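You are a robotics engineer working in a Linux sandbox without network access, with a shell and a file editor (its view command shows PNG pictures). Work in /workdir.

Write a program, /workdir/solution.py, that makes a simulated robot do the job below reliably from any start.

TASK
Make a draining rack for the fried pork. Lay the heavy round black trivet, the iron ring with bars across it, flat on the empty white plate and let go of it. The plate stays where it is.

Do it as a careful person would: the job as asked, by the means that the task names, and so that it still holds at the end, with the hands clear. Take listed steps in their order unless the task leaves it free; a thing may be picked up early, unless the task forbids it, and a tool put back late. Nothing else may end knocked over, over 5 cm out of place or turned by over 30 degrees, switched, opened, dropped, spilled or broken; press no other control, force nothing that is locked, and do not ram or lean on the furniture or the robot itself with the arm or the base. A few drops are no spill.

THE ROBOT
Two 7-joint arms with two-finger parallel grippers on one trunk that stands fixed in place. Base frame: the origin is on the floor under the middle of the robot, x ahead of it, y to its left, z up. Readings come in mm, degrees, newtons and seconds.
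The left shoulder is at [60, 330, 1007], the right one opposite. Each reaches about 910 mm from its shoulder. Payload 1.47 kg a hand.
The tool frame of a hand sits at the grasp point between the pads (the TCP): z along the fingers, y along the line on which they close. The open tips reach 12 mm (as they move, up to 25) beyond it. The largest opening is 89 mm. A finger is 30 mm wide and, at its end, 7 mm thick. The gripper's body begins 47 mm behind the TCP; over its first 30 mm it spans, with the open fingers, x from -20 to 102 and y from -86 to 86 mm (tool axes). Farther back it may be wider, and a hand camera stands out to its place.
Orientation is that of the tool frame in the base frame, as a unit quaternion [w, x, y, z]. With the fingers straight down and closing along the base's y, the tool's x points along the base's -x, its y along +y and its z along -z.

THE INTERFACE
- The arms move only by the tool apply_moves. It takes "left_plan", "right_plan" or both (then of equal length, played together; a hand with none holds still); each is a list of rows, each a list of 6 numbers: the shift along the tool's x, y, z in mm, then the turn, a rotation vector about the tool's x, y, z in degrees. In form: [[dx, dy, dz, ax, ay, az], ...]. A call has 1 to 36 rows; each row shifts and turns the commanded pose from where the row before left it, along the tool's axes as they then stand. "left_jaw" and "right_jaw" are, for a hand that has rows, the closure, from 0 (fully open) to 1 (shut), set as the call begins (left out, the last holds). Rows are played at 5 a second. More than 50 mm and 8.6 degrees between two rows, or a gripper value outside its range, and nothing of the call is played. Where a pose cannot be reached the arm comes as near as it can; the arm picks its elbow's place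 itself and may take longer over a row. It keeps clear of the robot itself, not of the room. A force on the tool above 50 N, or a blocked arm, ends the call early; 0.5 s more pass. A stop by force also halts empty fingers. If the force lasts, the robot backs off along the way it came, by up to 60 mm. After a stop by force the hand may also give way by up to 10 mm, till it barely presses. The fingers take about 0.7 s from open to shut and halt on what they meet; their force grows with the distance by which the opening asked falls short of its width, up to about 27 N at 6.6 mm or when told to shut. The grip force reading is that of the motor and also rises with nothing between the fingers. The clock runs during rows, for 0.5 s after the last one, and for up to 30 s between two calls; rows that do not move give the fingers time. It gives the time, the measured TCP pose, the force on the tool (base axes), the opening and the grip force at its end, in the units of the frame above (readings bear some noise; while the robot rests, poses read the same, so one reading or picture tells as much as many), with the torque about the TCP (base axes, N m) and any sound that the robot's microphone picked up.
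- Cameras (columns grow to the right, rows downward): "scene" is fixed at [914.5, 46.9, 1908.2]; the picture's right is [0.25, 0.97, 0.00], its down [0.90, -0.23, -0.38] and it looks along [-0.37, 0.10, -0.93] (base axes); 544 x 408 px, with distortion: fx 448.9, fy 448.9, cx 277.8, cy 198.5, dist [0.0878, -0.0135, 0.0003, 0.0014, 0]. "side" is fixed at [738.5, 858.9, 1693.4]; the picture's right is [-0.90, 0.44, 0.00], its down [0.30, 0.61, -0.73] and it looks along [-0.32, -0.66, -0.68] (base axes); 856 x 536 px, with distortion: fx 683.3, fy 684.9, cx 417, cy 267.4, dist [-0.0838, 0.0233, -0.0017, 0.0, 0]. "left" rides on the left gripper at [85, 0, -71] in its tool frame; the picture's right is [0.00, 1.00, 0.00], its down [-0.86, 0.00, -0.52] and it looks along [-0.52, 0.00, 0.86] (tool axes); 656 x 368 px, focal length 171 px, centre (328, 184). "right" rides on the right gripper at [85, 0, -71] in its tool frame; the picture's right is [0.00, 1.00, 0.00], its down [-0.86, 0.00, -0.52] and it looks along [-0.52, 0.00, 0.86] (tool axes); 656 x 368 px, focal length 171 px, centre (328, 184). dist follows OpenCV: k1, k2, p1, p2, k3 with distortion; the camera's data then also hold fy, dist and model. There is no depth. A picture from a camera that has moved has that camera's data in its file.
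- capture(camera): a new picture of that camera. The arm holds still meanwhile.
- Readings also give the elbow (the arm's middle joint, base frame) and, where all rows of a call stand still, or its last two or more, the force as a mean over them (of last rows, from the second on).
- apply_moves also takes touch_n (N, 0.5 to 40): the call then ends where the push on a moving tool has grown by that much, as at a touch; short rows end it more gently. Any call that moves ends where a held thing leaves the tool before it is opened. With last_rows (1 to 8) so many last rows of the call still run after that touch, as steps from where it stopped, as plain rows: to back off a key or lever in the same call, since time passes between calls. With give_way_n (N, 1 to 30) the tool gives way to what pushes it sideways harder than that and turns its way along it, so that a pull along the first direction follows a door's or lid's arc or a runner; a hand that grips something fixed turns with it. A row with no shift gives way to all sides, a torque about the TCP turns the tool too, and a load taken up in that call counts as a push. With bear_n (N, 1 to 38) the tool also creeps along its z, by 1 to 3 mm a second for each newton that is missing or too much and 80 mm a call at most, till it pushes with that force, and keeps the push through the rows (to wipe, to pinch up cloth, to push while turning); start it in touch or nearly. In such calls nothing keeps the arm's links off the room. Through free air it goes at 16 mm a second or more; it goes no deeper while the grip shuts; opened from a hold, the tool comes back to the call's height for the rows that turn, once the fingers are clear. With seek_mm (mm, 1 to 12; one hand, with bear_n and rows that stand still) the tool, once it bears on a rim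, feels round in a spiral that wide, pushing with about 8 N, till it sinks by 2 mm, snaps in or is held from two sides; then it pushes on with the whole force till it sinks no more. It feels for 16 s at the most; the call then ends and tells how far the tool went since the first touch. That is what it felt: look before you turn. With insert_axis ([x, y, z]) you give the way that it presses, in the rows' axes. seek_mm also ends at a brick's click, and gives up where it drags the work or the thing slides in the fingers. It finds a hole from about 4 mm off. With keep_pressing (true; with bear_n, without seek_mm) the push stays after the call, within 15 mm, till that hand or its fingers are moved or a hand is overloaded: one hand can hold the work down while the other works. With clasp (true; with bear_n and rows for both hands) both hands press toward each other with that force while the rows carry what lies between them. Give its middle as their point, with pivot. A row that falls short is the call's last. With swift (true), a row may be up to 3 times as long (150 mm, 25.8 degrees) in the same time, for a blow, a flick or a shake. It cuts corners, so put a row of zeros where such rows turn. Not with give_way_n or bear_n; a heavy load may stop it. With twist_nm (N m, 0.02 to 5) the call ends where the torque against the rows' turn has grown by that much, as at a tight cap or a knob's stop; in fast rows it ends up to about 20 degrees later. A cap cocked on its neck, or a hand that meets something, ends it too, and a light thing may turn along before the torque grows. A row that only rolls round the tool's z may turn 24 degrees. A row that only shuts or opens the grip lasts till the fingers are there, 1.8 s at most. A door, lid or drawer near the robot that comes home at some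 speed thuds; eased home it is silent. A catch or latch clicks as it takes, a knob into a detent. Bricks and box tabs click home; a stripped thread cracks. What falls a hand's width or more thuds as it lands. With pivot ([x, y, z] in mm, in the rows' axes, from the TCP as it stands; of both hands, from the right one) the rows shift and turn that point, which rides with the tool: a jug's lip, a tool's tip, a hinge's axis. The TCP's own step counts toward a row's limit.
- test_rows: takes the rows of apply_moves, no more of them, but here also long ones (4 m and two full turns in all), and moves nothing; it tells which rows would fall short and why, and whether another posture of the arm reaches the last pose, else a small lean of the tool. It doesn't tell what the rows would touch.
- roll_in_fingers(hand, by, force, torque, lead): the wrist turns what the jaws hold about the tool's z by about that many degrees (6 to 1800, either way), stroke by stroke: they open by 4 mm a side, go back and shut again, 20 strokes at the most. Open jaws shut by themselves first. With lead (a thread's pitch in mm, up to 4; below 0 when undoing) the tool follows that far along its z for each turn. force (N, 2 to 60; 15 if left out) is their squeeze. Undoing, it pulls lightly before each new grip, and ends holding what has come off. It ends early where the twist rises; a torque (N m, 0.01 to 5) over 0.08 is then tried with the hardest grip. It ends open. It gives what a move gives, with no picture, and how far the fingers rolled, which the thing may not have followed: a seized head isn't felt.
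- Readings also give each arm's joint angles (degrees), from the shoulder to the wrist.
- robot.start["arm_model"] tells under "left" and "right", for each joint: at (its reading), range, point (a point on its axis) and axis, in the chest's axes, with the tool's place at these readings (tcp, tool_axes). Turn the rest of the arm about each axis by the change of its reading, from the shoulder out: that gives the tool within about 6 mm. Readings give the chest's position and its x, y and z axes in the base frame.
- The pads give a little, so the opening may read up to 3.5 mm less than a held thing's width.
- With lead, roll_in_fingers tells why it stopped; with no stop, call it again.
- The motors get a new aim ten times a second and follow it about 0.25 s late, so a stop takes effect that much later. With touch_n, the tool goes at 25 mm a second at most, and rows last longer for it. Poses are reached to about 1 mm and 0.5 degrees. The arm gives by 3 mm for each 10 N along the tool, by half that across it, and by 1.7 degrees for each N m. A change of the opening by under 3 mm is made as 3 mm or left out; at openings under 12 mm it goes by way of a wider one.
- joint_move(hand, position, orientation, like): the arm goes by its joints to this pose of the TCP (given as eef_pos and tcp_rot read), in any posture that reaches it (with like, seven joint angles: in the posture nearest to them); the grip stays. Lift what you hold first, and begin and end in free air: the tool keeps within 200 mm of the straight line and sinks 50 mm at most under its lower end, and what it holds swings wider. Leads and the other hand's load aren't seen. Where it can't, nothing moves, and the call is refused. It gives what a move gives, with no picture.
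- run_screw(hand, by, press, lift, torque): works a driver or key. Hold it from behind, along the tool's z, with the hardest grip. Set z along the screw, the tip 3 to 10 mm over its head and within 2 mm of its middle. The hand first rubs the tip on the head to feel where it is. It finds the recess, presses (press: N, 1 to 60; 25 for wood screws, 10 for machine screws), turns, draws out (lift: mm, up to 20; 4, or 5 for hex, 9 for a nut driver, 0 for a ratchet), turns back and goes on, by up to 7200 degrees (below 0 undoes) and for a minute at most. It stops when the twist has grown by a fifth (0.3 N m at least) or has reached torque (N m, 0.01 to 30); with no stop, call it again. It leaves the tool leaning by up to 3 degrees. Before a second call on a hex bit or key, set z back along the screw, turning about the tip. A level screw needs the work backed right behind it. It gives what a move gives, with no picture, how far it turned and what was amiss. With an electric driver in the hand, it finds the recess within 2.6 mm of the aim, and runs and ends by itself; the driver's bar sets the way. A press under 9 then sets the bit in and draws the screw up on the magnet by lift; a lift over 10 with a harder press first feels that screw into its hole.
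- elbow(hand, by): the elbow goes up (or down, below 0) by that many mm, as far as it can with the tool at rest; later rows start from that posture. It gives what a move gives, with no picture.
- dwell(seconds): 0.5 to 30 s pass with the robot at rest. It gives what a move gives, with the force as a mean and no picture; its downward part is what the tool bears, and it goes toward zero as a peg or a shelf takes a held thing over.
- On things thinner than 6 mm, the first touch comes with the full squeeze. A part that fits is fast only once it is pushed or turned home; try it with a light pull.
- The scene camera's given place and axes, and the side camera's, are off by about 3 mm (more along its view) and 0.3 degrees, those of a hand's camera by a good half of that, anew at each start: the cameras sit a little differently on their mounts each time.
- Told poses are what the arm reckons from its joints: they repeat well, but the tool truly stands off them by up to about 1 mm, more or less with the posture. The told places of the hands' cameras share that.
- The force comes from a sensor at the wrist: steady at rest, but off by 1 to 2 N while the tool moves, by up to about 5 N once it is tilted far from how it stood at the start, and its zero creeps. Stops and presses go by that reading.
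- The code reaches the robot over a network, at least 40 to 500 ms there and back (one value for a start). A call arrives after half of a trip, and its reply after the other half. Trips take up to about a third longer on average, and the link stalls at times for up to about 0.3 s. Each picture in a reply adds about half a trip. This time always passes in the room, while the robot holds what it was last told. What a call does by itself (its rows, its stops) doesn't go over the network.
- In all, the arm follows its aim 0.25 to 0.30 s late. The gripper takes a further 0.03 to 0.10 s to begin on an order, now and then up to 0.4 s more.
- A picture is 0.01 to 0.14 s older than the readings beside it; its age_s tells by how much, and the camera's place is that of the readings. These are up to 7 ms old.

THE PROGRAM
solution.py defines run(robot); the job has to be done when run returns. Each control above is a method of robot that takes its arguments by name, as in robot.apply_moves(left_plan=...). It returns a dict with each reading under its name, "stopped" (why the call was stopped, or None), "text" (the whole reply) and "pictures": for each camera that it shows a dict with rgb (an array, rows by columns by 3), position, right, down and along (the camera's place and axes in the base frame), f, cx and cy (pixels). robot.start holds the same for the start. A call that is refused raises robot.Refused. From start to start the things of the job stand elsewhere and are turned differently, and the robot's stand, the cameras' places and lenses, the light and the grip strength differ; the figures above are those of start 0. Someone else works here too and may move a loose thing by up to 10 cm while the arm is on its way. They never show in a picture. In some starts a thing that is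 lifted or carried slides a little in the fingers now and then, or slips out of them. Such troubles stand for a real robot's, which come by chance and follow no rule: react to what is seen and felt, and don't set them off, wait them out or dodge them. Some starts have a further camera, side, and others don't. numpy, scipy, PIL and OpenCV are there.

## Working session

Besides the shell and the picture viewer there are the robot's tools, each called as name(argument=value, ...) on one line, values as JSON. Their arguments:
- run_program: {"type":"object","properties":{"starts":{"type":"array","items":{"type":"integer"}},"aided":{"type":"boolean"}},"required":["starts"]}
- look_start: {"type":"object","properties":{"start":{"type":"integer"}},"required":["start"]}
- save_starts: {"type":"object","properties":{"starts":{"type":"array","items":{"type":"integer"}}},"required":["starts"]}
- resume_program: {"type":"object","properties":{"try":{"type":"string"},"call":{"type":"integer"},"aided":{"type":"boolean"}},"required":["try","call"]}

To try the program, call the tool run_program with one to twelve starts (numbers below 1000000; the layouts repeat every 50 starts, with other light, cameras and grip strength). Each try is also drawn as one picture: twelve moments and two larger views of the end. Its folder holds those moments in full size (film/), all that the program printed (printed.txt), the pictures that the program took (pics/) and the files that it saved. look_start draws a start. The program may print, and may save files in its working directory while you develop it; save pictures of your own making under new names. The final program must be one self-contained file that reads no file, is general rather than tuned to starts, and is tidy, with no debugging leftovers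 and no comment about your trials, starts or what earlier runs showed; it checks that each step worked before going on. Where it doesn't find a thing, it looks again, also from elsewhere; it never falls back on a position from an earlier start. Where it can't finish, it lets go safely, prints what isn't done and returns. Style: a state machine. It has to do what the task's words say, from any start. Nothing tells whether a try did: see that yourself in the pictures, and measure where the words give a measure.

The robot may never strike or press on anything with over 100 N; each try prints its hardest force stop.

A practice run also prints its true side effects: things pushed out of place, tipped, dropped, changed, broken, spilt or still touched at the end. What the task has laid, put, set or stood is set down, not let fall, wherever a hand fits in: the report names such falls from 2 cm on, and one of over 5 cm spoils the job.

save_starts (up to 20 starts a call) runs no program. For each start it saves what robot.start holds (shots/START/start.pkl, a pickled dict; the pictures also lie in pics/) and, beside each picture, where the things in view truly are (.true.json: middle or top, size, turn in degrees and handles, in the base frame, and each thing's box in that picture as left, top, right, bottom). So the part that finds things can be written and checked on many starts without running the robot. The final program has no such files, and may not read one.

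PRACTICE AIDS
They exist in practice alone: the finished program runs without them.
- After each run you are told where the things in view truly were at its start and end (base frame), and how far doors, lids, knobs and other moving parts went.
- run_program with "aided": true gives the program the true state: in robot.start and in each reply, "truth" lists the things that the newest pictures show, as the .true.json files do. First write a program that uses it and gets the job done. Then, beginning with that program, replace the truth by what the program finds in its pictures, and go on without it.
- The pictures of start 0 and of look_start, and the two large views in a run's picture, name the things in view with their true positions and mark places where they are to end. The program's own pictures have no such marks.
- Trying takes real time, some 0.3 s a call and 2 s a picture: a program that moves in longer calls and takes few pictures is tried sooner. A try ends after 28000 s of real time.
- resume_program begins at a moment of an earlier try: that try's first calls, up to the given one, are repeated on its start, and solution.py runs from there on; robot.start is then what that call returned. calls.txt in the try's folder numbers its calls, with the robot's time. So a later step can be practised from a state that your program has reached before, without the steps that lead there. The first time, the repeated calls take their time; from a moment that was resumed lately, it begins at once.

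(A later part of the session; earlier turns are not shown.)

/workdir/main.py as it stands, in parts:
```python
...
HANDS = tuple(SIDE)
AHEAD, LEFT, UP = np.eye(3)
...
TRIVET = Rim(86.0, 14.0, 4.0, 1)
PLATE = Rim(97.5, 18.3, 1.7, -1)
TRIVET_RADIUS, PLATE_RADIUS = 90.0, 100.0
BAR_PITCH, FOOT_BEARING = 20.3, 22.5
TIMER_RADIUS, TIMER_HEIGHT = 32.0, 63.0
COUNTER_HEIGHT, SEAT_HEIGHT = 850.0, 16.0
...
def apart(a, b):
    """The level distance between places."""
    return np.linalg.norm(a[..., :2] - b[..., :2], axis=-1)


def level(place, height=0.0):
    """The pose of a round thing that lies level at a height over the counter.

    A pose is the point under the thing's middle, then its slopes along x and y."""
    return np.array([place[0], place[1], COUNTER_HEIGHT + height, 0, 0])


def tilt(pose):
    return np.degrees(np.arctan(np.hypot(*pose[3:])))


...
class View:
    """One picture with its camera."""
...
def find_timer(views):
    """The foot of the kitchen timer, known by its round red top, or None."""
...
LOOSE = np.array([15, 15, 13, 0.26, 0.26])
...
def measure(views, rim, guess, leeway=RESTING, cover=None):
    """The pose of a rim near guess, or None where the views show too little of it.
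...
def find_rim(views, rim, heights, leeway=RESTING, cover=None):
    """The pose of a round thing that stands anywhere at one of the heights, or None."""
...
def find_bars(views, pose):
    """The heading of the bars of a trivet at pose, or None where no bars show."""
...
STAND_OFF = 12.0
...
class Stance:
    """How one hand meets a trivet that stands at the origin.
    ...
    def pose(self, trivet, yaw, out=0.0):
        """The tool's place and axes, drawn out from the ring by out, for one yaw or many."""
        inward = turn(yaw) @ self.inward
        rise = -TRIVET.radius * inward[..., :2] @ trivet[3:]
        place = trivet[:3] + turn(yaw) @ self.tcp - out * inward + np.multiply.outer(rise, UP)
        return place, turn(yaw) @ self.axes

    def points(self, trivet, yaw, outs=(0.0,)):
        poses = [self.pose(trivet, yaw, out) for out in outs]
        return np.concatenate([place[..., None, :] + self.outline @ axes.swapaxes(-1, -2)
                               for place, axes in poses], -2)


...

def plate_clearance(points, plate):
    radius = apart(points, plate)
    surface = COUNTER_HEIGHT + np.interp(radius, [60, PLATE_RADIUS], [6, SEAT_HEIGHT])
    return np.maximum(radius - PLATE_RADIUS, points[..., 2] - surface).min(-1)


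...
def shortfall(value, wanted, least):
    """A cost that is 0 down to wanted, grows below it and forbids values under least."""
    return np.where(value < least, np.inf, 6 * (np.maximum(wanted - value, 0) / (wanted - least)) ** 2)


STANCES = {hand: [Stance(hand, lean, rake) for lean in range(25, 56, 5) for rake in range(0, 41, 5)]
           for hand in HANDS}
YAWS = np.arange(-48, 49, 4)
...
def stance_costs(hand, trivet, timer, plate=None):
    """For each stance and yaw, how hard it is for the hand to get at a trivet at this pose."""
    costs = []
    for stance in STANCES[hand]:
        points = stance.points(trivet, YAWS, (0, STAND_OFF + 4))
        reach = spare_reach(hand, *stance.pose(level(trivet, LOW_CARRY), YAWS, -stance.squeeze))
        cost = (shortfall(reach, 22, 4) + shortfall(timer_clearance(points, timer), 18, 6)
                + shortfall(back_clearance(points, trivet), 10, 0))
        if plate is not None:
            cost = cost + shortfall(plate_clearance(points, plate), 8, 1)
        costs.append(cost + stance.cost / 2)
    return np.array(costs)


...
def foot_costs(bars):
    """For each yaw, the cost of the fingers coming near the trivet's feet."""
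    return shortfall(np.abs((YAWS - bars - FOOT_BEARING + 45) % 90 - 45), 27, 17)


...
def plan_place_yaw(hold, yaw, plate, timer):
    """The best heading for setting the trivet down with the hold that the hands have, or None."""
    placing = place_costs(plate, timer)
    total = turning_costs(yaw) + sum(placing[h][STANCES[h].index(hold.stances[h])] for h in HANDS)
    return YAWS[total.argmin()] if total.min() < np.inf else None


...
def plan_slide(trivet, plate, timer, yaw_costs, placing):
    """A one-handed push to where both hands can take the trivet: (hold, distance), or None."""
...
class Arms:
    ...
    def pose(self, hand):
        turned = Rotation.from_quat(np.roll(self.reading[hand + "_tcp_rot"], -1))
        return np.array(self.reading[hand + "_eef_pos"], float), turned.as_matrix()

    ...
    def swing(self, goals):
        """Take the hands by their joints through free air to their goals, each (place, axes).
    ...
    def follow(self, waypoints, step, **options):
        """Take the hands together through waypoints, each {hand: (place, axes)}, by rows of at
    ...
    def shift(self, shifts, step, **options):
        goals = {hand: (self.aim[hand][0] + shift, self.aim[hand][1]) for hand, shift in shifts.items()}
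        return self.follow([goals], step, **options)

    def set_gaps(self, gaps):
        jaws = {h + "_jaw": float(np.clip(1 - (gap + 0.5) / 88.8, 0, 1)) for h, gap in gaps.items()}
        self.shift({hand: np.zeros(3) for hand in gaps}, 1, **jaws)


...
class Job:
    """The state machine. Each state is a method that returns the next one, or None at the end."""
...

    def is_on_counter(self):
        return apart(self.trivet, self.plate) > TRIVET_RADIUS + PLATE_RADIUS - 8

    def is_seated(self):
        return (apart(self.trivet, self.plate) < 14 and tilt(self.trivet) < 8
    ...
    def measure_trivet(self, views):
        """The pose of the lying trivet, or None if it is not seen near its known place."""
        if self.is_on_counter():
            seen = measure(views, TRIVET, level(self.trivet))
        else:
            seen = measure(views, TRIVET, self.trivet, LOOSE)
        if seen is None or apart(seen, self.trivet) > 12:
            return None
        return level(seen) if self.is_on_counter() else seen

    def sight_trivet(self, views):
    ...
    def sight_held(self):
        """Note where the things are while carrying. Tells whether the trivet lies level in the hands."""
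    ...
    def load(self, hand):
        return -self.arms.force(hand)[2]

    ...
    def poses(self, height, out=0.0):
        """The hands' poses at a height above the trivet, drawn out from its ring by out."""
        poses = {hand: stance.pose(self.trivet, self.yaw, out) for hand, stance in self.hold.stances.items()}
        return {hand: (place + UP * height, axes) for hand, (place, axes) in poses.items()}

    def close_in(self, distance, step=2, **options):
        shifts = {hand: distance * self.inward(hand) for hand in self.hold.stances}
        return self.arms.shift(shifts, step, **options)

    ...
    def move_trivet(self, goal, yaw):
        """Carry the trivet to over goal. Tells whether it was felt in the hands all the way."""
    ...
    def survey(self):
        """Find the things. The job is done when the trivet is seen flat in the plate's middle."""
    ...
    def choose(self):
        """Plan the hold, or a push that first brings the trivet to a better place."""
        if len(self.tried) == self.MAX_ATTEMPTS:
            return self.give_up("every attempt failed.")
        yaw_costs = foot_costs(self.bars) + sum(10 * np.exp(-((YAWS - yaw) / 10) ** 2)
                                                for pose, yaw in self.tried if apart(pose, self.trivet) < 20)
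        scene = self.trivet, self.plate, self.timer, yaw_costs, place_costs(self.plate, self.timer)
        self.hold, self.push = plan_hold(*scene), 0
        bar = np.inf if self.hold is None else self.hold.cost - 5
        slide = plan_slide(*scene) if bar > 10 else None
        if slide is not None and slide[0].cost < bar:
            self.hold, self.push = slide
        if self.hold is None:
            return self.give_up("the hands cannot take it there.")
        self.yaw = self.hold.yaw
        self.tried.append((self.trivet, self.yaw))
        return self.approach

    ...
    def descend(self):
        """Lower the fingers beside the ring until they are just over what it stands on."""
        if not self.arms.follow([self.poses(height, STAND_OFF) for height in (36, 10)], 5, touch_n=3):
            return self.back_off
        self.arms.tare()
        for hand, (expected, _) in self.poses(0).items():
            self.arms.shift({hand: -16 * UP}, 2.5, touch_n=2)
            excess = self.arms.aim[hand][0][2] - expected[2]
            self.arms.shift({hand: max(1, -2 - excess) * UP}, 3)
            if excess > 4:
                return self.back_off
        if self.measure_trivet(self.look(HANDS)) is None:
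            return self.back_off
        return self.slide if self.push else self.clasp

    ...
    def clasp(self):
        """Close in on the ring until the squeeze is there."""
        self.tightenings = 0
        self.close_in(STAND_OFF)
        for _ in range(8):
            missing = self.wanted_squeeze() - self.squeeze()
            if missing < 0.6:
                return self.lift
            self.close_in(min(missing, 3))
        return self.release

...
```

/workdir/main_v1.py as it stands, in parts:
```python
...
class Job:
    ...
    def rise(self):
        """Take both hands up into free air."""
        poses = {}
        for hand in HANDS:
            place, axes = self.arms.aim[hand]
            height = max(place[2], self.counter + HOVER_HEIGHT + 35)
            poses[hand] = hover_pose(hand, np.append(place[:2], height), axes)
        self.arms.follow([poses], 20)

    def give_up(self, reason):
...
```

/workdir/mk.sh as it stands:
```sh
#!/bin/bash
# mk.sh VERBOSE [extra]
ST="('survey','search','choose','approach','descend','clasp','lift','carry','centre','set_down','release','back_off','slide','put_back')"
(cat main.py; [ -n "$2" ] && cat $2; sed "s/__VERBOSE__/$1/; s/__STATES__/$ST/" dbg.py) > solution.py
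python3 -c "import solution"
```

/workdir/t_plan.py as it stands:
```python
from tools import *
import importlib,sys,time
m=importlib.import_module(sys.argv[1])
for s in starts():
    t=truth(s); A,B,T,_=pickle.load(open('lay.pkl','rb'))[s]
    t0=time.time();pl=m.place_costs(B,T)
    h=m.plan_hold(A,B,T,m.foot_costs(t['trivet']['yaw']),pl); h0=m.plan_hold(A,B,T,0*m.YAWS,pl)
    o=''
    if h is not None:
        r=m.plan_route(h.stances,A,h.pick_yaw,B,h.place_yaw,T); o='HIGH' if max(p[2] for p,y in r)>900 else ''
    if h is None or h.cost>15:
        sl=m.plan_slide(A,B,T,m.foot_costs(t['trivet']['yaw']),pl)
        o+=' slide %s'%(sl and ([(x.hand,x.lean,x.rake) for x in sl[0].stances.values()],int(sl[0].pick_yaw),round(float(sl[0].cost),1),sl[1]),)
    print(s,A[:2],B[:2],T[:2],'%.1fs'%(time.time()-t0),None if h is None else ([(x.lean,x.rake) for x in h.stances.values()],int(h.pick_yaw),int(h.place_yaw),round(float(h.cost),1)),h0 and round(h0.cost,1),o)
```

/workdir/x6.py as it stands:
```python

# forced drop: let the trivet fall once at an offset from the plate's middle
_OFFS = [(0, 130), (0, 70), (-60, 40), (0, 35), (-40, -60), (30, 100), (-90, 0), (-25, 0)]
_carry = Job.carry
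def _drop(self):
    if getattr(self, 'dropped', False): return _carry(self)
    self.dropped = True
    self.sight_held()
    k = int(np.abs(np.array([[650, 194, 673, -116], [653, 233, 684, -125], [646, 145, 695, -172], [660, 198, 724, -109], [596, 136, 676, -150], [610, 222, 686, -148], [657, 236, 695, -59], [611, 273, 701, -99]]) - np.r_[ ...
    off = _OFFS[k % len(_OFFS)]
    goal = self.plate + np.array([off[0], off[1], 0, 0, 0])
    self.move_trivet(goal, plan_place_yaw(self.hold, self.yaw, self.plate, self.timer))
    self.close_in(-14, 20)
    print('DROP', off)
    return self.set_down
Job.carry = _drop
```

```bash
cd /workdir && cat > x7.py <<'E'

def _probe(self):
    a = self.arms
    self.survey()
    P = [np.array(t['centre']) for t in self.robot.start['truth'] if t['name'] == 'side plate'][0]
    axes = np.array([[-1., 0, 0], [0, 1, 0], [0, 0, -1]])
    axes = Stance('right', 0.01, 0).axes
    def at(r, z): return np.array([P[0], P[1] - r, z]), axes
    a.swing({'right': at(0, 1000)})
    a.set_gaps({'right': -1}); a.set_gaps({'right': -1})
    out = []
    for r in (125, 0, 40, 48, 54, 60, 66, 72, 78, 84, 90, 96):
        a.follow([{'right': (a.aim['right'][0] * [1, 1, 0] + UP * 905, axes)}, {'right': at(r, 905)}], 20)
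        a.shift({'right': -38 * UP}, 1.5, touch_n=1.5)
        out.append((r, round(a.pose('right')[0][2], 1), round(P[1] - a.pose('right')[0][1], 1)))
    a.shift({'right': 100 * UP}, 20)
    print(out)
Job.run = _probe
E
./mk.sh 0 x7.py
```

```text
(no output)
```

run_program(starts=[0], aided=true)

```text
start 0: the program ran to its end; ended at 82 s after 32 calls; force stops 0; side effects: none; picture: runs/022_start0/film.png
truly, at the start (base frame, mm): trivet middle [598.0, 281.0, 859.0], turned 101.0 degrees; side plate middle [638.0, -129.0, 860.0], turned -40.0 degrees
truly, at the end (base frame, mm): trivet middle [598.0, 281.0, 859.0], turned 101.0 degrees; side plate middle [638.0, -129.0, 860.0], turned -40.0 degrees; induction plate heat dial middle [854.0, -320.0, 887.0], turned to 210.0 degrees (shut 210.0, open 0.0); top larder cabinet drawer middle [786.0, -402.0, 722.0], slid to 0.0 (shut 0.0, open 495.0); pork belly slice middle [862.0, -529.0, 854.0]; induction plate middle [1030.0, -240.0, 882.0], turned -90.0 degrees; frying pan middle [1050.0, -322.0, 954.0], turned -90.0 degrees; small steel tray middle [895.0, -535.0, 861.0], turned -90.0 degrees; pork belly slice middle [889.0, -543.0, 859.0]; pork belly slice middle [895.0, -542.0, 854.0]; pork belly slice middle [928.0, -532.0, 854.0]
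truly, parts that move: induction plate heat dial turns from 210 (shut) to 0 (open) degrees: 210 at the start, 210 to 210 on the way, 210 at the end; dial turns from 0 (shut) to 355 (open) degrees: 0 at the start, 0 to 0 on the way, 0 at the end; top larder cabinet drawer slides from 0 (shut) to 495 (open) mm: 0 at the start, 0 to 0 on the way, 0 at the end; second larder cabinet drawer slides from 0 (shut) to 495 (open) mm: 0 at the start, 0 to 0 on the way, 0 at the end
[(125, np.float64(874.4), np.float64(125.7)), (0, np.float64(880.4), np.float64(-0.9)), (40, np.float64(880.3), np.float64(40.0)), (48, np.float64(880.5), np.float64(48.1)), (54, np.float64(880.5), np.float64(54.0)), (60, np.float64(880.3), np.float64(59.8)), (66, np.float64(883.7), np.float64(65.6)), (72, np.float64(885.7), np.float64(72.4)), (78, np.float64(887.6), np.float64(77.8)), (84, np.float64(890.4), np.float64(84.1)), (90, np.float64(893.5), np.float64(90.0)), (96, np.float64(894.3), np.float64(96.3))]
survey (596 283 850 t0) (636 -129 850 t0) b100.0 t82
```

```bash
cd /workdir && python3 - <<'E'
s=open('main.py').read()
def rep(a,b):
    global s
    assert s.count(a)==1,(s.count(a),a)
    s=s.replace(a,b)
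rep('''def plate_clearance(points, plate):
    radius = apart(points, plate)
    surface = COUNTER_HEIGHT + np.interp(radius, [60, PLATE_RADIUS], [6, SEAT_HEIGHT])
    return np.maximum(radius - PLATE_RADIUS, points[..., 2] - surface).min(-1)
''','''def plate_surface(radius):
    return COUNTER_HEIGHT + np.interp(radius, [WELL_RADIUS, PLATE_RADIUS], [WELL_HEIGHT, PLATE_HEIGHT])


def plate_clearance(points, plate):
    radius = apart(points, plate)
    return np.maximum(radius - PLATE_RADIUS, points[..., 2] - plate_surface(radius)).min(-1)


def step_up(points, plate):
    """How far the points have to be raised to stay just over the counter and the plate."""
    radius = apart(points, plate)
    ground = np.where(radius < PLATE_RADIUS + 3, plate_surface(radius), COUNTER_HEIGHT)
    return np.maximum(ground + Stance.FLOOR_GAP - points[..., 2], 0).max(-1)
''')
rep('''TRIVET_RADIUS, PLATE_RADIUS = 90.0, 100.0
BAR_PITCH, FOOT_BEARING = 20.3, 22.5
''','''TRIVET_RADIUS, BAR_PITCH, FOOT_BEARING = 90.0, 20.3, 22.5
PLATE_RADIUS, PLATE_HEIGHT, WELL_RADIUS, WELL_HEIGHT = 100.0, 20.0, 68.0, 6.0
''')
rep('''def tilt(pose):''','''def overlap(trivet, plate):
    return apart(trivet, plate) < TRIVET_RADIUS + PLATE_RADIUS - 8


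def tilt(pose):''')
rep('''        if plate is not None:
            cost = cost + shortfall(plate_clearance(points, plate), 8, 1)
''','''        if plate is not None and overlap(trivet, plate):
            cost = cost + shortfall(-step_up(stance.points(trivet, YAWS), plate), 0, -5)
        elif plate is not None:
            cost = cost + shortfall(plate_clearance(points, plate), 8, 1)
''')
rep('''    def is_on_counter(self):
        return apart(self.trivet, self.plate) > TRIVET_RADIUS + PLATE_RADIUS - 8

''','')
rep('''        if self.is_on_counter():
            seen = measure(views, TRIVET, level(self.trivet))
        else:
            seen = measure(views, TRIVET, self.trivet, LOOSE)
        if seen is None or apart(seen, self.trivet) > 12:
            return None
        return level(seen) if self.is_on_counter() else seen
''','''        if overlap(self.trivet, self.plate):
            seen = measure(views, TRIVET, self.trivet, LOOSE)
        else:
            seen = measure(views, TRIVET, level(self.trivet))
            seen = None if seen is None else level(seen)
        return seen if seen is not None and apart(seen, self.trivet) < 12 else None
''')
rep('''        poses = {hand: stance.pose(self.trivet, self.yaw, out) for hand, stance in self.hold.stances.items()}
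        return {hand: (place + UP * height, axes) for hand, (place, axes) in poses.items()}
''','''        poses = {}
        for hand, stance in self.hold.stances.items():
            place, axes = stance.pose(self.trivet, self.yaw, out)
            way_in = stance.points(self.trivet, self.yaw, np.linspace(0, out, 5))
            poses[hand] = place + UP * (height + step_up(way_in, self.plate)), axes
        return poses
''')
rep('''        for hand, (expected, _) in self.poses(0).items():''','''        for hand, (expected, _) in self.poses(0, STAND_OFF).items():''')
rep('max(1, -2 - excess)','max(1, -1 - excess)')
rep('''        self.close_in(STAND_OFF)
        for _ in range(8):''','''        outside, inside = self.poses(0, STAND_OFF), self.poses(0)
        self.arms.shift({hand: inside[hand][0] - outside[hand][0] for hand in HANDS}, 2)
        for _ in range(8):''')
rep('slide = plan_slide(*scene) if bar > 10 else None','slide = plan_slide(*scene) if bar > 10 and not overlap(self.trivet, self.plate) else None')
open('main.py','w').write(s)
t=open('t_plan.py').read().replace('h.pick_yaw,B,h.place_yaw','h.yaw,B,m.plan_place_yaw(h,h.yaw,B,T)').replace('int(h.pick_yaw),int(h.place_yaw)','int(h.yaw),int(m.plan_place_yaw(h,h.yaw,B,T))').replace('sl[0].pick_yaw','sl[0].yaw').replace("print(s,A[:2],B[:2],T[:2],","if h is None or h.cost>4 or o: print(s,A[:2],B[:2],T[:2],")
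open('t_plan.py','w').write(t)
E
python3 t_plan.py main
python3 - <<'E'
import sys; sys.path.insert(0,'/workdir')
import main as m, numpy as np
print(max(abs(m.step_up(s.points(m.level([600,200]),m.YAWS),m.level([600,-300]))).max() for h in m.HANDS for s in m.STANCES[h]))
E
sed -i 's/^_OFFS = .*/_OFFS = [(20, 160), (-15, 50), (-20, 10), (0, 35), (0, -20), (30, 100), (10, 85), (-25, 0)]/' x6.py; ./mk.sh 0 x6.py
```

```text
2 [721.  46.] [ 705. -292.] [797. 198.] 0.2s ([(40, 0), (35, 25)], 32, 32, 6.8) 3.0 
4 [657. 367.] [ 684. -283.] [794. 297.] 0.2s ([(30, 15), (40, 0)], -36, 8, 6.1) 1.9 
10 [755. 109.] [ 717. -266.] [800. 249.] 0.2s ([(30, 15), (35, 10)], 0, 16, 14.6) 5.2 
24 [661. 240.] [ 758. -271.] [800. 198.] 0.2s ([(45, 15), (35, 15)], 12, 12, 5.2) 5.2 
27 [704. 172.] [ 771. -320.] [848. 252.] 2.3s ([(50, 15), (25, 25)], 24, 24, 17.3) 17.2  slide ([('left', 35, 0)], 12, 18.6, 35)
30 [696. 388.] [720.  30.] [845. 297.] 0.2s ([(25, 10), (50, 15)], -20, -20, 8.1) 8.1 
38 [703. 179.] [ 745. -302.] [845. 204.] 0.2s ([(45, 15), (30, 15)], 12, 16, 5.7) 5.7 
39 [714. 275.] [ 766. -304.] [851. 252.] 0.2s ([(50, 15), (40, 25)], 8, 16, 14.3) 13.1 
1.1368683772161603e-13
```

run_program(starts=[101,113,118,120,125,128,129,133], aided=true)

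```text
start 101: the program ran to its end; ended at 102 s after 84 calls; force stops 0; side effects: none; picture: runs/023_start101/film.png
truly, at the start (base frame, mm): trivet middle [650.0, 194.0, 859.0], turned -105.0 degrees; side plate middle [673.0, -116.0, 860.0], turned -73.0 degrees
truly, at the end (base frame, mm): trivet middle [672.0, -115.0, 875.0], turned -105.0 degrees; side plate middle [673.0, -114.0, 860.0], turned -73.0 degrees; dial middle [800.0, 250.0, 898.0], turned to 0.0 degrees (shut 0.0, open 355.0); induction plate heat dial middle [904.0, -320.0, 887.0], turned to 210.0 degrees (shut 210.0, open 0.0); kitchen timer middle [800.0, 250.0, 867.0], turned -90.0 degrees; pork belly slice middle [912.0, -529.0, 854.0]
truly, parts that move: dial turns from 0 (shut) to 355 (open) degrees: 0 at the start, 0 to 0 on the way, 0 at the end; induction plate heat dial turns from 210 (shut) to 0 (open) degrees: 210 at the start, 210 to 210 on the way, 210 at the end
DROP (20, 160)
survey (651 192 850 t0) (673 -117 850 t0) b75.0; choose [(40, 10), (35, 0)] -20 c1 push0; ap; de; cl; li; carry sq0.1 L0.4/-0.0 TRUEt[651, 194, 903] t1 y-104.0; se; re; ba; survey (692 38 857 t5) (674 -115 850 t0) b71.0; choose [(35, 10), (35, 0)] -24 c1 push0; ap; de; cl; li; carry sq7.2 L2.6/2.7 TRUEt[673, -115, 901] t2 y-105.0; se; re; ba; survey (671 -114 867 t1) (672 -114 850 t0) b76.0 t101

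start 113: the program ran to its end; ended at 141 s after 89 calls; force stops 0; side effects: none; picture: runs/023_start113/film.png
truly, at the start (base frame, mm): trivet middle [653.0, 233.0, 859.0], turned 155.0 degrees; side plate middle [684.0, -125.0, 860.0], turned 45.0 degrees; dial middle [800.0, 300.0, 898.0], turned to 0.0 degrees (shut 0.0, open 355.0)
truly, at the end (base frame, mm): trivet middle [684.0, -120.0, 875.0], turned 157.0 degrees; side plate middle [685.0, -124.0, 860.0], turned 48.0 degrees; induction plate heat dial middle [904.0, -270.0, 887.0], turned to 210.0 degrees (shut 210.0, open 0.0); top larder cabinet drawer middle [836.0, -352.0, 722.0], slid to 0.0 (shut 0.0, open 495.0); pork belly slice middle [912.0, -479.0, 854.0]; dial middle [800.0, 300.0, 898.0], turned to 0.0 degrees (shut 0.0, open 355.0); small steel tray middle [945.0, -485.0, 861.0], turned -90.0 degrees; pork belly slice middle [939.0, -493.0, 859.0]; kitchen timer middle [800.0, 300.0, 867.0], turned -90.0 degrees; pork belly slice middle [945.0, -492.0, 854.0]; induction plate middle [1080.0, -190.0, 882.0], turned -90.0 degrees; frying pan middle [1100.0, -272.0, 954.0], turned -90.0 degrees; pork belly slice middle [978.0, -482.0, 854.0]
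truly, parts that move: dial turns from 0 (shut) to 355 (open) degrees: 0 at the start, 0 to 0 on the way, 0 at the end; induction plate heat dial turns from 210 (shut) to 0 (open) degrees: 210 at the start, 210 to 210 on the way, 210 at the end; top larder cabinet drawer slides from 0 (shut) to 495 (open) mm: 0 at the start, 0 to 0 on the way, 0 at the end
DROP (-15, 50)
survey (652 231 850 t0) (681 -125 850 t0) b153.0; choose [(25, 10), (35, 0)] -32 c3 push0; ap; de; cl; li; carry sq0.2 L0.2/0.6 TRUEt[655, 235, 903] t1 y156.0; se; re; ba; survey (656 -86 858 t3) (688 -124 850 t0) b166.0; choose [(35, 0), (35, 10)] 36 c1 push0; ap; de; cl; li; carry sq7.1 L2.8/2.6 TRUEt[687, -122, 907] t2 y157.0; se; re; ba; survey (685 -119 864 t1) (686 -122 850 t0) b158.0 t139

start 118: the program ran to its end; ended at 130 s after 98 calls; force stops 0; side effects: none; picture: runs/023_start118/film.png
truly, at the start (base frame, mm): trivet middle [646.0, 145.0, 859.0], turned 11.0 degrees; side plate middle [695.0, -172.0, 860.0], turned 144.0 degrees; dial middle [800.0, 250.0, 898.0], turned to 0.0 degrees (shut 0.0, open 355.0); kitchen timer middle [800.0, 250.0, 867.0], turned -90.0 degrees
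truly, at the end (base frame, mm): trivet middle [693.0, -175.0, 875.0], turned 17.0 degrees; side plate middle [694.0, -175.0, 860.0], turned 146.0 degrees; induction plate heat dial middle [904.0, -320.0, 887.0], turned to 210.0 degrees (shut 210.0, open 0.0); dial middle [800.0, 250.0, 898.0], turned to 0.0 degrees (shut 0.0, open 355.0); pork belly slice middle [912.0, -529.0, 854.0]; kitchen timer middle [800.0, 250.0, 867.0], turned -90.0 degrees; small steel tray middle [945.0, -535.0, 861.0], turned -90.0 degrees; pork belly slice middle [939.0, -543.0, 859.0]; pork belly slice middle [945.0, -542.0, 854.0]; induction plate middle [1080.0, -240.0, 882.0], turned -90.0 degrees; frying pan middle [1100.0, -322.0, 954.0], turned -90.0 degrees
truly, parts that move: dial turns from 0 (shut) to 355 (open) degrees: 0 at the start, 0 to 0 on the way, 0 at the end; induction plate heat dial turns from 210 (shut) to 0 (open) degrees: 210 at the start, 210 to 210 on the way, 210 at the end
DROP (-20, 10)
survey (646 144 850 t0) (695 -173 850 t0) b11.0; choose [(35, 0), (35, 0)] 4 c0 push0; ap; de; ba; survey (697 117 850 t0) (695 -173 850 t0) b17.0; choose [(40, 10), (40, 5)] 12 c2 push0; ap; de; cl; li; carry sq-0.2 L0.3/0.5 TRUEt[698, 116, 903] t1 y17.0; se; re; ba; survey (673 -162 861 t2) (696 -173 850 t0) b17.0; choose [(35, 0), (35, 0)] 4 c0 push0; ap; de; cl; li; carry sq7.3 L3.0/2.3 TRUEt[695, -174, 909] t1 y16.0; se; re; ba; survey (694 -176 863 t2) (695 -176 850 t0) b17.0 t129

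start 120: the program ran to its end; ended at 105 s after 85 calls; force stops 0; side effects: none; picture: runs/023_start120/film.png
truly, at the start (base frame, mm): trivet middle [660.0, 198.0, 859.0], turned 138.0 degrees; side plate middle [724.0, -109.0, 860.0], turned 98.0 degrees
truly, at the end (base frame, mm): trivet middle [722.0, -106.0, 875.0], turned 136.0 degrees; side plate middle [724.0, -109.0, 860.0], turned 98.0 degrees; induction plate heat dial middle [904.0, -270.0, 887.0], turned to 210.0 degrees (shut 210.0, open 0.0); dial middle [800.0, 300.0, 898.0], turned to 0.0 degrees (shut 0.0, open 355.0); kitchen timer middle [800.0, 300.0, 867.0], turned -90.0 degrees; pork belly slice middle [912.0, -479.0, 854.0]; induction plate middle [1080.0, -190.0, 882.0], turned -90.0 degrees; small steel tray middle [945.0, -485.0, 861.0], turned -90.0 degrees; pork belly slice middle [939.0, -493.0, 859.0]; frying pan middle [1100.0, -272.0, 954.0], turned -90.0 degrees; pork belly slice middle [945.0, -492.0, 854.0]; pork belly slice middle [978.0, -482.0, 854.0]
truly, parts that move: dial turns from 0 (shut) to 355 (open) degrees: 0 at the start, 0 to 0 on the way, 0 at the end; induction plate heat dial turns from 210 (shut) to 0 (open) degrees: 210 at the start, 210 to 210 on the way, 210 at the end
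DROP (0, 35)
survey (660 202 850 t0) (724 -106 850 t0) b138.0; choose [(35, 0), (35, 5)] 8 c0 push0; ap; de; cl; li; carry sq-0.0 L0.9/0.9 TRUEt[661, 198, 903] t0 y138.0; se; re; ba; survey (722 -78 867 t4) (725 -109 850 t0) b136.0; choose [(35, 0), (35, 0)] 4 c0 push0; ap; de; cl; li; carry sq8.9 L2.3/2.8 TRUEt[724, -109, 904] t2 y135.0; se; re; ba; survey (724 -107 866 t1) (725 -108 850 t0) b136.0 t104

start 125: the program ran to its end; ended at 102 s after 80 calls; force stops 0; side effects: none; picture: runs/023_start125/film.png
truly, at the start (base frame, mm): trivet middle [596.0, 136.0, 859.0], turned 174.0 degrees; side plate middle [676.0, -150.0, 860.0], turned 17.0 degrees; dial middle [750.0, 200.0, 898.0], turned to 0.0 degrees (shut 0.0, open 355.0)
truly, at the end (base frame, mm): trivet middle [677.0, -151.0, 875.0], turned 176.0 degrees; side plate middle [677.0, -150.0, 860.0], turned 17.0 degrees; induction plate heat dial middle [853.0, -370.0, 887.0], turned to 210.0 degrees (shut 210.0, open 0.0); dial middle [750.0, 200.0, 898.0], turned to 0.0 degrees (shut 0.0, open 355.0); kitchen timer middle [750.0, 200.0, 867.0], turned -90.0 degrees; butt end of the stout knotweed shoot middle [1019.0, 125.0, 878.0], turned 96.0 degrees; induction plate middle [1030.0, -290.0, 882.0], turned -90.0 degrees; frying pan middle [1050.0, -372.0, 954.0], turned -90.0 degrees; knotweed stub middle [960.0, 227.0, 872.0], turned 98.0 degrees; butt end of the slender knotweed shoot middle [1039.0, 127.0, 878.0], turned 95.0 degrees; pork belly slice middle [862.0, -579.0, 854.0]; thin knotweed offcut middle [943.0, 269.0, 873.0], turned 81.0 degrees; knotweed piece middle [957.0, 264.0, 876.0], turned 74.0 degrees; second length of the stout knotweed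 shoot middle [1019.0, 200.0, 878.0], turned 82.0 degrees; knotweed piece middle [983.0, 255.0, 876.0], turned 62.0 degrees; small steel tray middle [895.0, -585.0, 861.0], turned -90.0 degrees
truly, parts that move: dial turns from 0 (shut) to 355 (open) degrees: 0 at the start, 0 to 0 on the way, 0 at the end; induction plate heat dial turns from 210 (shut) to 0 (open) degrees: 210 at the start, 210 to 210 on the way, 210 at the end
DROP (0, -20)
survey (597 138 850 t0) (677 -149 850 t0) b174.0; choose [(35, 5), (35, 0)] -12 c0 push0; ap; de; cl; li; carry sq-0.1 L0.3/0.6 TRUEt[598, 136, 904] t0 y175.0; se; re; ba; survey (682 -167 866 t7) (678 -151 850 t0) b176.0; choose [(45, 5), (35, 0)] -8 c4 push0; ap; de; cl; li; carry sq6.1 L2.7/2.9 TRUEt[678, -150, 903] t3 y177.0; se; re; ba; survey (680 -151 865 t2) (679 -151 850 t0) b176.0 t102

start 128: the program ran to its end; ended at 56 s after 40 calls; force stops 0; side effects: trivet doesn't lie flat; picture: runs/023_start128/film.png
truly, at the start (base frame, mm): trivet middle [610.0, 222.0, 859.0], turned -65.0 degrees; side plate middle [686.0, -148.0, 860.0], turned -114.0 degrees
truly, at the end (base frame, mm): trivet middle [712.0, -57.0, 869.0], turned -62.0 degrees; side plate middle [686.0, -148.0, 860.0], turned -114.0 degrees; induction plate heat dial middle [854.0, -270.0, 887.0], turned to 210.0 degrees (shut 210.0, open 0.0); dial middle [750.0, 300.0, 898.0], turned to 0.0 degrees (shut 0.0, open 355.0); kitchen timer middle [750.0, 300.0, 867.0], turned -90.0 degrees; induction plate middle [1030.0, -190.0, 882.0], turned -90.0 degrees; frying pan middle [1050.0, -272.0, 954.0], turned -90.0 degrees; butt end of the stout knotweed shoot middle [1019.0, 225.0, 878.0], turned 96.0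 degrees; pork belly slice middle [862.0, -479.0, 854.0]; butt end of the slender knotweed shoot middle [1039.0, 227.0, 878.0], turned 95.0 degrees; small steel tray middle [895.0, -485.0, 861.0], turned -90.0 degrees; pork belly slice middle [889.0, -493.0, 859.0]; pork belly slice middle [895.0, -492.0, 854.0]; thin knotweed offcut middle [943.0, 369.0, 873.0], turned 81.0 degrees; pork belly slice middle [928.0, -482.0, 854.0]; second length of the stout knotweed shoot middle [1019.0, 300.0, 878.0], turned 82.0 degrees
truly, parts that move: dial turns from 0 (shut) to 355 (open) degrees: 0 at the start, 0 to 0 on the way, 0 at the end; induction plate heat dial turns from 210 (shut) to 0 (open) degrees: 210 at the start, 210 to 210 on the way, 210 at the end
DROP (30, 100)
Not done: the trivet does not lie flat on the plate, because the hands cannot take it there.
survey (607 220 850 t0) (683 -148 850 t0) b114.0; choose [(35, 0), (35, 0)] 4 c0 push0; ap; de; cl; li; carry sq0.2 L0.5/0.5 TRUEt[610, 224, 903] t0 y-64.0; se; re; ba; survey (713 -55 860 t11) (688 -147 850 t0) b117.0; choose  t55

start 129: the program ran to its end; ended at 129 s after 86 calls; force stops 0; side effects: none; picture: runs/023_start129/film.png
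truly, at the start (base frame, mm): trivet middle [657.0, 236.0, 859.0], turned 131.0 degrees; side plate middle [695.0, -59.0, 860.0], turned 42.0 degrees; dial middle [800.0, 300.0, 898.0], turned to 0.0 degrees (shut 0.0, open 355.0); kitchen timer middle [800.0, 300.0, 867.0], turned -90.0 degrees
truly, at the end (base frame, mm): trivet middle [691.0, -55.0, 875.0], turned 120.0 degrees; side plate middle [692.0, -58.0, 860.0], turned 42.0 degrees; induction plate heat dial middle [904.0, -270.0, 887.0], turned to 210.0 degrees (shut 210.0, open 0.0); dial middle [800.0, 300.0, 898.0], turned to 0.0 degrees (shut 0.0, open 355.0); kitchen timer middle [800.0, 300.0, 867.0], turned -90.0 degrees; induction plate middle [1080.0, -190.0, 882.0], turned -90.0 degrees; frying pan middle [1100.0, -272.0, 954.0], turned -90.0 degrees; pork belly slice middle [912.0, -479.0, 854.0]; small steel tray middle [945.0, -485.0, 861.0], turned -90.0 degrees; pork belly slice middle [939.0, -493.0, 859.0]; pork belly slice middle [945.0, -492.0, 854.0]
truly, parts that move: dial turns from 0 (shut) to 355 (open) degrees: 0 at the start, 0 to 0 on the way, 0 at the end; induction plate heat dial turns from 210 (shut) to 0 (open) degrees: 210 at the start, 210 to 210 on the way, 210 at the end
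DROP (10, 85)
survey (656 236 850 t0) (693 -59 850 t0) b130.0; choose [(35, 0), (35, 0)] 0 c0 push0; ap; de; cl; li; carry sq0.2 L0.3/0.5 TRUEt[658, 233, 903] t1 y132.0; se; re; ba; survey (697 20 855 t8) (694 -61 850 t0) b121.0; choose [(35, 0), (30, 20)] 36 c15 push0; ap; de; cl; li; carry sq7.8 L2.3/3.5 TRUEt[695, -59, 909] t3 y119.0; se; re; ba; survey (691 -57 866 t2) (693 -59 850 t0) b120.0 t127

start 133: the program ran to its end; ended at 159 s after 87 calls; force stops 0; side effects: none; picture: runs/023_start133/film.png
truly, at the start (base frame, mm): trivet middle [611.0, 273.0, 859.0], turned 65.0 degrees; side plate middle [701.0, -99.0, 860.0], turned 172.0 degrees; dial middle [750.0, 300.0, 898.0], turned to 0.0 degrees (shut 0.0, open 355.0); kitchen timer middle [750.0, 300.0, 867.0], turned -90.0 degrees
truly, at the end (base frame, mm): trivet middle [699.0, -98.0, 875.0], turned 71.0 degrees; side plate middle [701.0, -100.0, 860.0], turned 171.0 degrees; induction plate heat dial middle [854.0, -270.0, 887.0], turned to 210.0 degrees (shut 210.0, open 0.0); dial middle [750.0, 300.0, 898.0], turned to 0.0 degrees (shut 0.0, open 355.0); induction plate middle [1030.0, -190.0, 882.0], turned -90.0 degrees; frying pan middle [1050.0, -272.0, 954.0], turned -90.0 degrees; kitchen timer middle [750.0, 300.0, 867.0], turned -90.0 degrees; pork belly slice middle [862.0, -479.0, 854.0]; small steel tray middle [895.0, -485.0, 861.0], turned -90.0 degrees; pork belly slice middle [889.0, -493.0, 859.0]; pork belly slice middle [895.0, -492.0, 854.0]; pork belly slice middle [928.0, -482.0, 854.0]; wooden spatula middle [1005.0, -475.0, 856.0], turned -88.0 degrees
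truly, parts that move: dial turns from 0 (shut) to 355 (open) degrees: 0 at the start, 0 to 0 on the way, 0 at the end; induction plate heat dial turns from 210 (shut) to 0 (open) degrees: 210 at the start, 210 to 210 on the way, 210 at the end
DROP (-25, 0)
survey (609 274 850 t0) (698 -97 850 t0) b64.0; choose [(35, 10), (35, 0)] -28 c2 push0; ap; de; cl; li; carry sq-0.1 L0.7/0.5 TRUEt[611, 272, 903] t2 y66.0; se; re; ba; survey (678 -90 866 t6) (700 -100 850 t0) b78.0; choose [(35, 0), (25, 10)] 36 c2 push0; ap; de; cl; li; carry sq6.6 L2.6/2.7 TRUEt[701, -100, 904] t5 y70.0; se; re; ba; survey (698 -99 866 t2) (700 -100 850 t0) b70.0 t156
```

```bash
cd /workdir && cat > t_off.py <<'E'
import pickle,sys,glob,numpy as np, main as M
np.set_printoptions(suppress=True,precision=1,linewidth=200)
L=pickle.load(open(glob.glob(f'runs/{sys.argv[1]}*/log.pkl')[0],'rb'))
caps=[r for st,n,r in L if n=='capture'][-4:]
views=[M.View(n,p) for r in caps for n,p in r['pictures'].items()]
print([(t['centre'],t['tilt'],t['yaw']) for t in caps[0]['truth'] if t['name']=='trivet'])
T=M.find_rim(views,M.TRIVET,[0,16],M.LOOSE); P=M.level(M.find_rim(views,M.PLATE,[0],cover=T)); tm=M.find_timer(views); b=M.find_bars(views,T)
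T=M.measure(views,M.TRIVET,T,M.LOOSE)
print(T[:3],T[3:]*100,P,tm,b)
print(M.YAWS); print(M.foot_costs(b))
for h in M.HANDS:
    print(h,M.stance_costs(h,T,tm,P).min(0)); print(M.step_up(M.Stance(h,35,0).points(T,M.YAWS),P))
E
python3 t_off.py 023_start128
```

```text
[([712.0, -57.0, 869.0], 10, -62.0)]
[713.3 -54.8 859.5] [  1.  -19.6] [ 687.5 -147.   850.     0.     0. ] [752. 294. 850.] 117.0
[-48 -44 -40 -36 -32 -28 -24 -20 -16 -12  -8  -4   0   4   8  12  16  20  24  28  32  36  40  44  48]
[inf inf inf inf inf inf inf 2.5 0.4 0.  0.  0.  0.  0.  0.  0.  0.  0.  0.1 1.8 5.4 inf inf inf inf]
left [6.8 6.4 6.6 6.7 7.3 7.9 inf inf inf inf inf inf inf inf inf inf inf inf inf inf inf 5.2 3.8 2.5 1.4]
[1.1 2.  2.8 3.6 4.3 5.  5.5 6.  6.4 6.8 7.1 7.2 7.3 7.4 7.3 7.2 6.9 6.6 6.2 5.8 5.3 4.6 4.  3.2 2.4]
right [0.  0.  0.  0.  0.  0.  0.  0.  0.  0.  0.  0.  0.  0.  0.  0.1 0.2 0.5 0.9 1.2 1.5 2.4 3.  3.6 4.9]
[0. 0. 0. 0. 0. 0. 0. 0. 0. 0. 0. 0. 0. 0. 0. 0. 0. 0. 0. 0. 0. 0. 0. 0. 0.]
```

```bash
cd /workdir && sed -i 's/cost = cost + shortfall(-step_up(stance.points(trivet, YAWS), plate), 0, -5)/cost = cost + 3 * shortfall(-step_up(stance.points(trivet, YAWS), plate), 0, -9)/' main.py && cat > x8.py <<'E'

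# forced paths, chosen by layout
_TAB = {'drop1': [610, 222, 686, -148], 'drop2': [657, 236, 695, -59], 'slide': [704, 172, 771, -320], 'slide2': [755, 109, 717, -266],
        'back': [650, 194, 673, -116], 'high': [657, 367, 684, -283], 'noside': [721, 46, 705, -292], 'search': [660, -41, 656, -290]}
_init, _carry, _held, _plan_hold, _route, _survey = Job.__init__, Job.carry, Job.sight_held, plan_hold, plan_route, Job.survey
MODE = [None]
def _i(self, robot):
    _init(self, robot)
    T = {t['name']: t['centre'][:2] for t in robot.start['truth']}
    MODE[0] = min(_TAB, key=lambda k: np.abs(np.array(_TAB[k]) - (T['trivet'] + T['side plate'])).sum())
    self.once = True
    if MODE[0] == 'noside': self.cameras.remove('side')
    print('MODE', MODE[0])
Job.__init__ = _i
def _c(self):
    if MODE[0].startswith('drop') and self.once:
        self.once = False
        self.sight_held()
        off = {'drop1': (28, 95), 'drop2': (0, 92)}[MODE[0]]
        self.move_trivet(self.plate + np.array([off[0], off[1], 0, 0, 0]), plan_place_yaw(self.hold, self.yaw, self.plate, self.timer))
        self.close_in(-14, 20)
        return self.set_down
    return _carry(self)
Job.carry = _c
def _h(self):
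    ok = _held(self)
    if MODE[0] == 'back' and self.once and apart(self.trivet, self.plate) < 30:
        self.once = False
        return False
    return ok
Job.sight_held = _h
def _s(self):
    if MODE[0] == 'search' and self.searches < 3 and self.once: return self.search
    if MODE[0] == 'search': self.once = False
    return _survey(self)
Job.survey = _s
_N = [0]
def plan_hold(*a):
    _N[0] += 1
    if MODE[0].startswith('slide') and _N[0] == 1: return None
    return _plan_hold(*a)
def plan_route(stances, start, start_yaw, goal, goal_yaw, timer):
    if MODE[0] == 'high' and apart(start, goal) > 50: timer = (start[:3] + goal[:3]) / 2 - [60, 0, 0]
    return _route(stances, start, start_yaw, goal, goal_yaw, timer)
E
./mk.sh 0 x8.py
```

```text
(no output)
```

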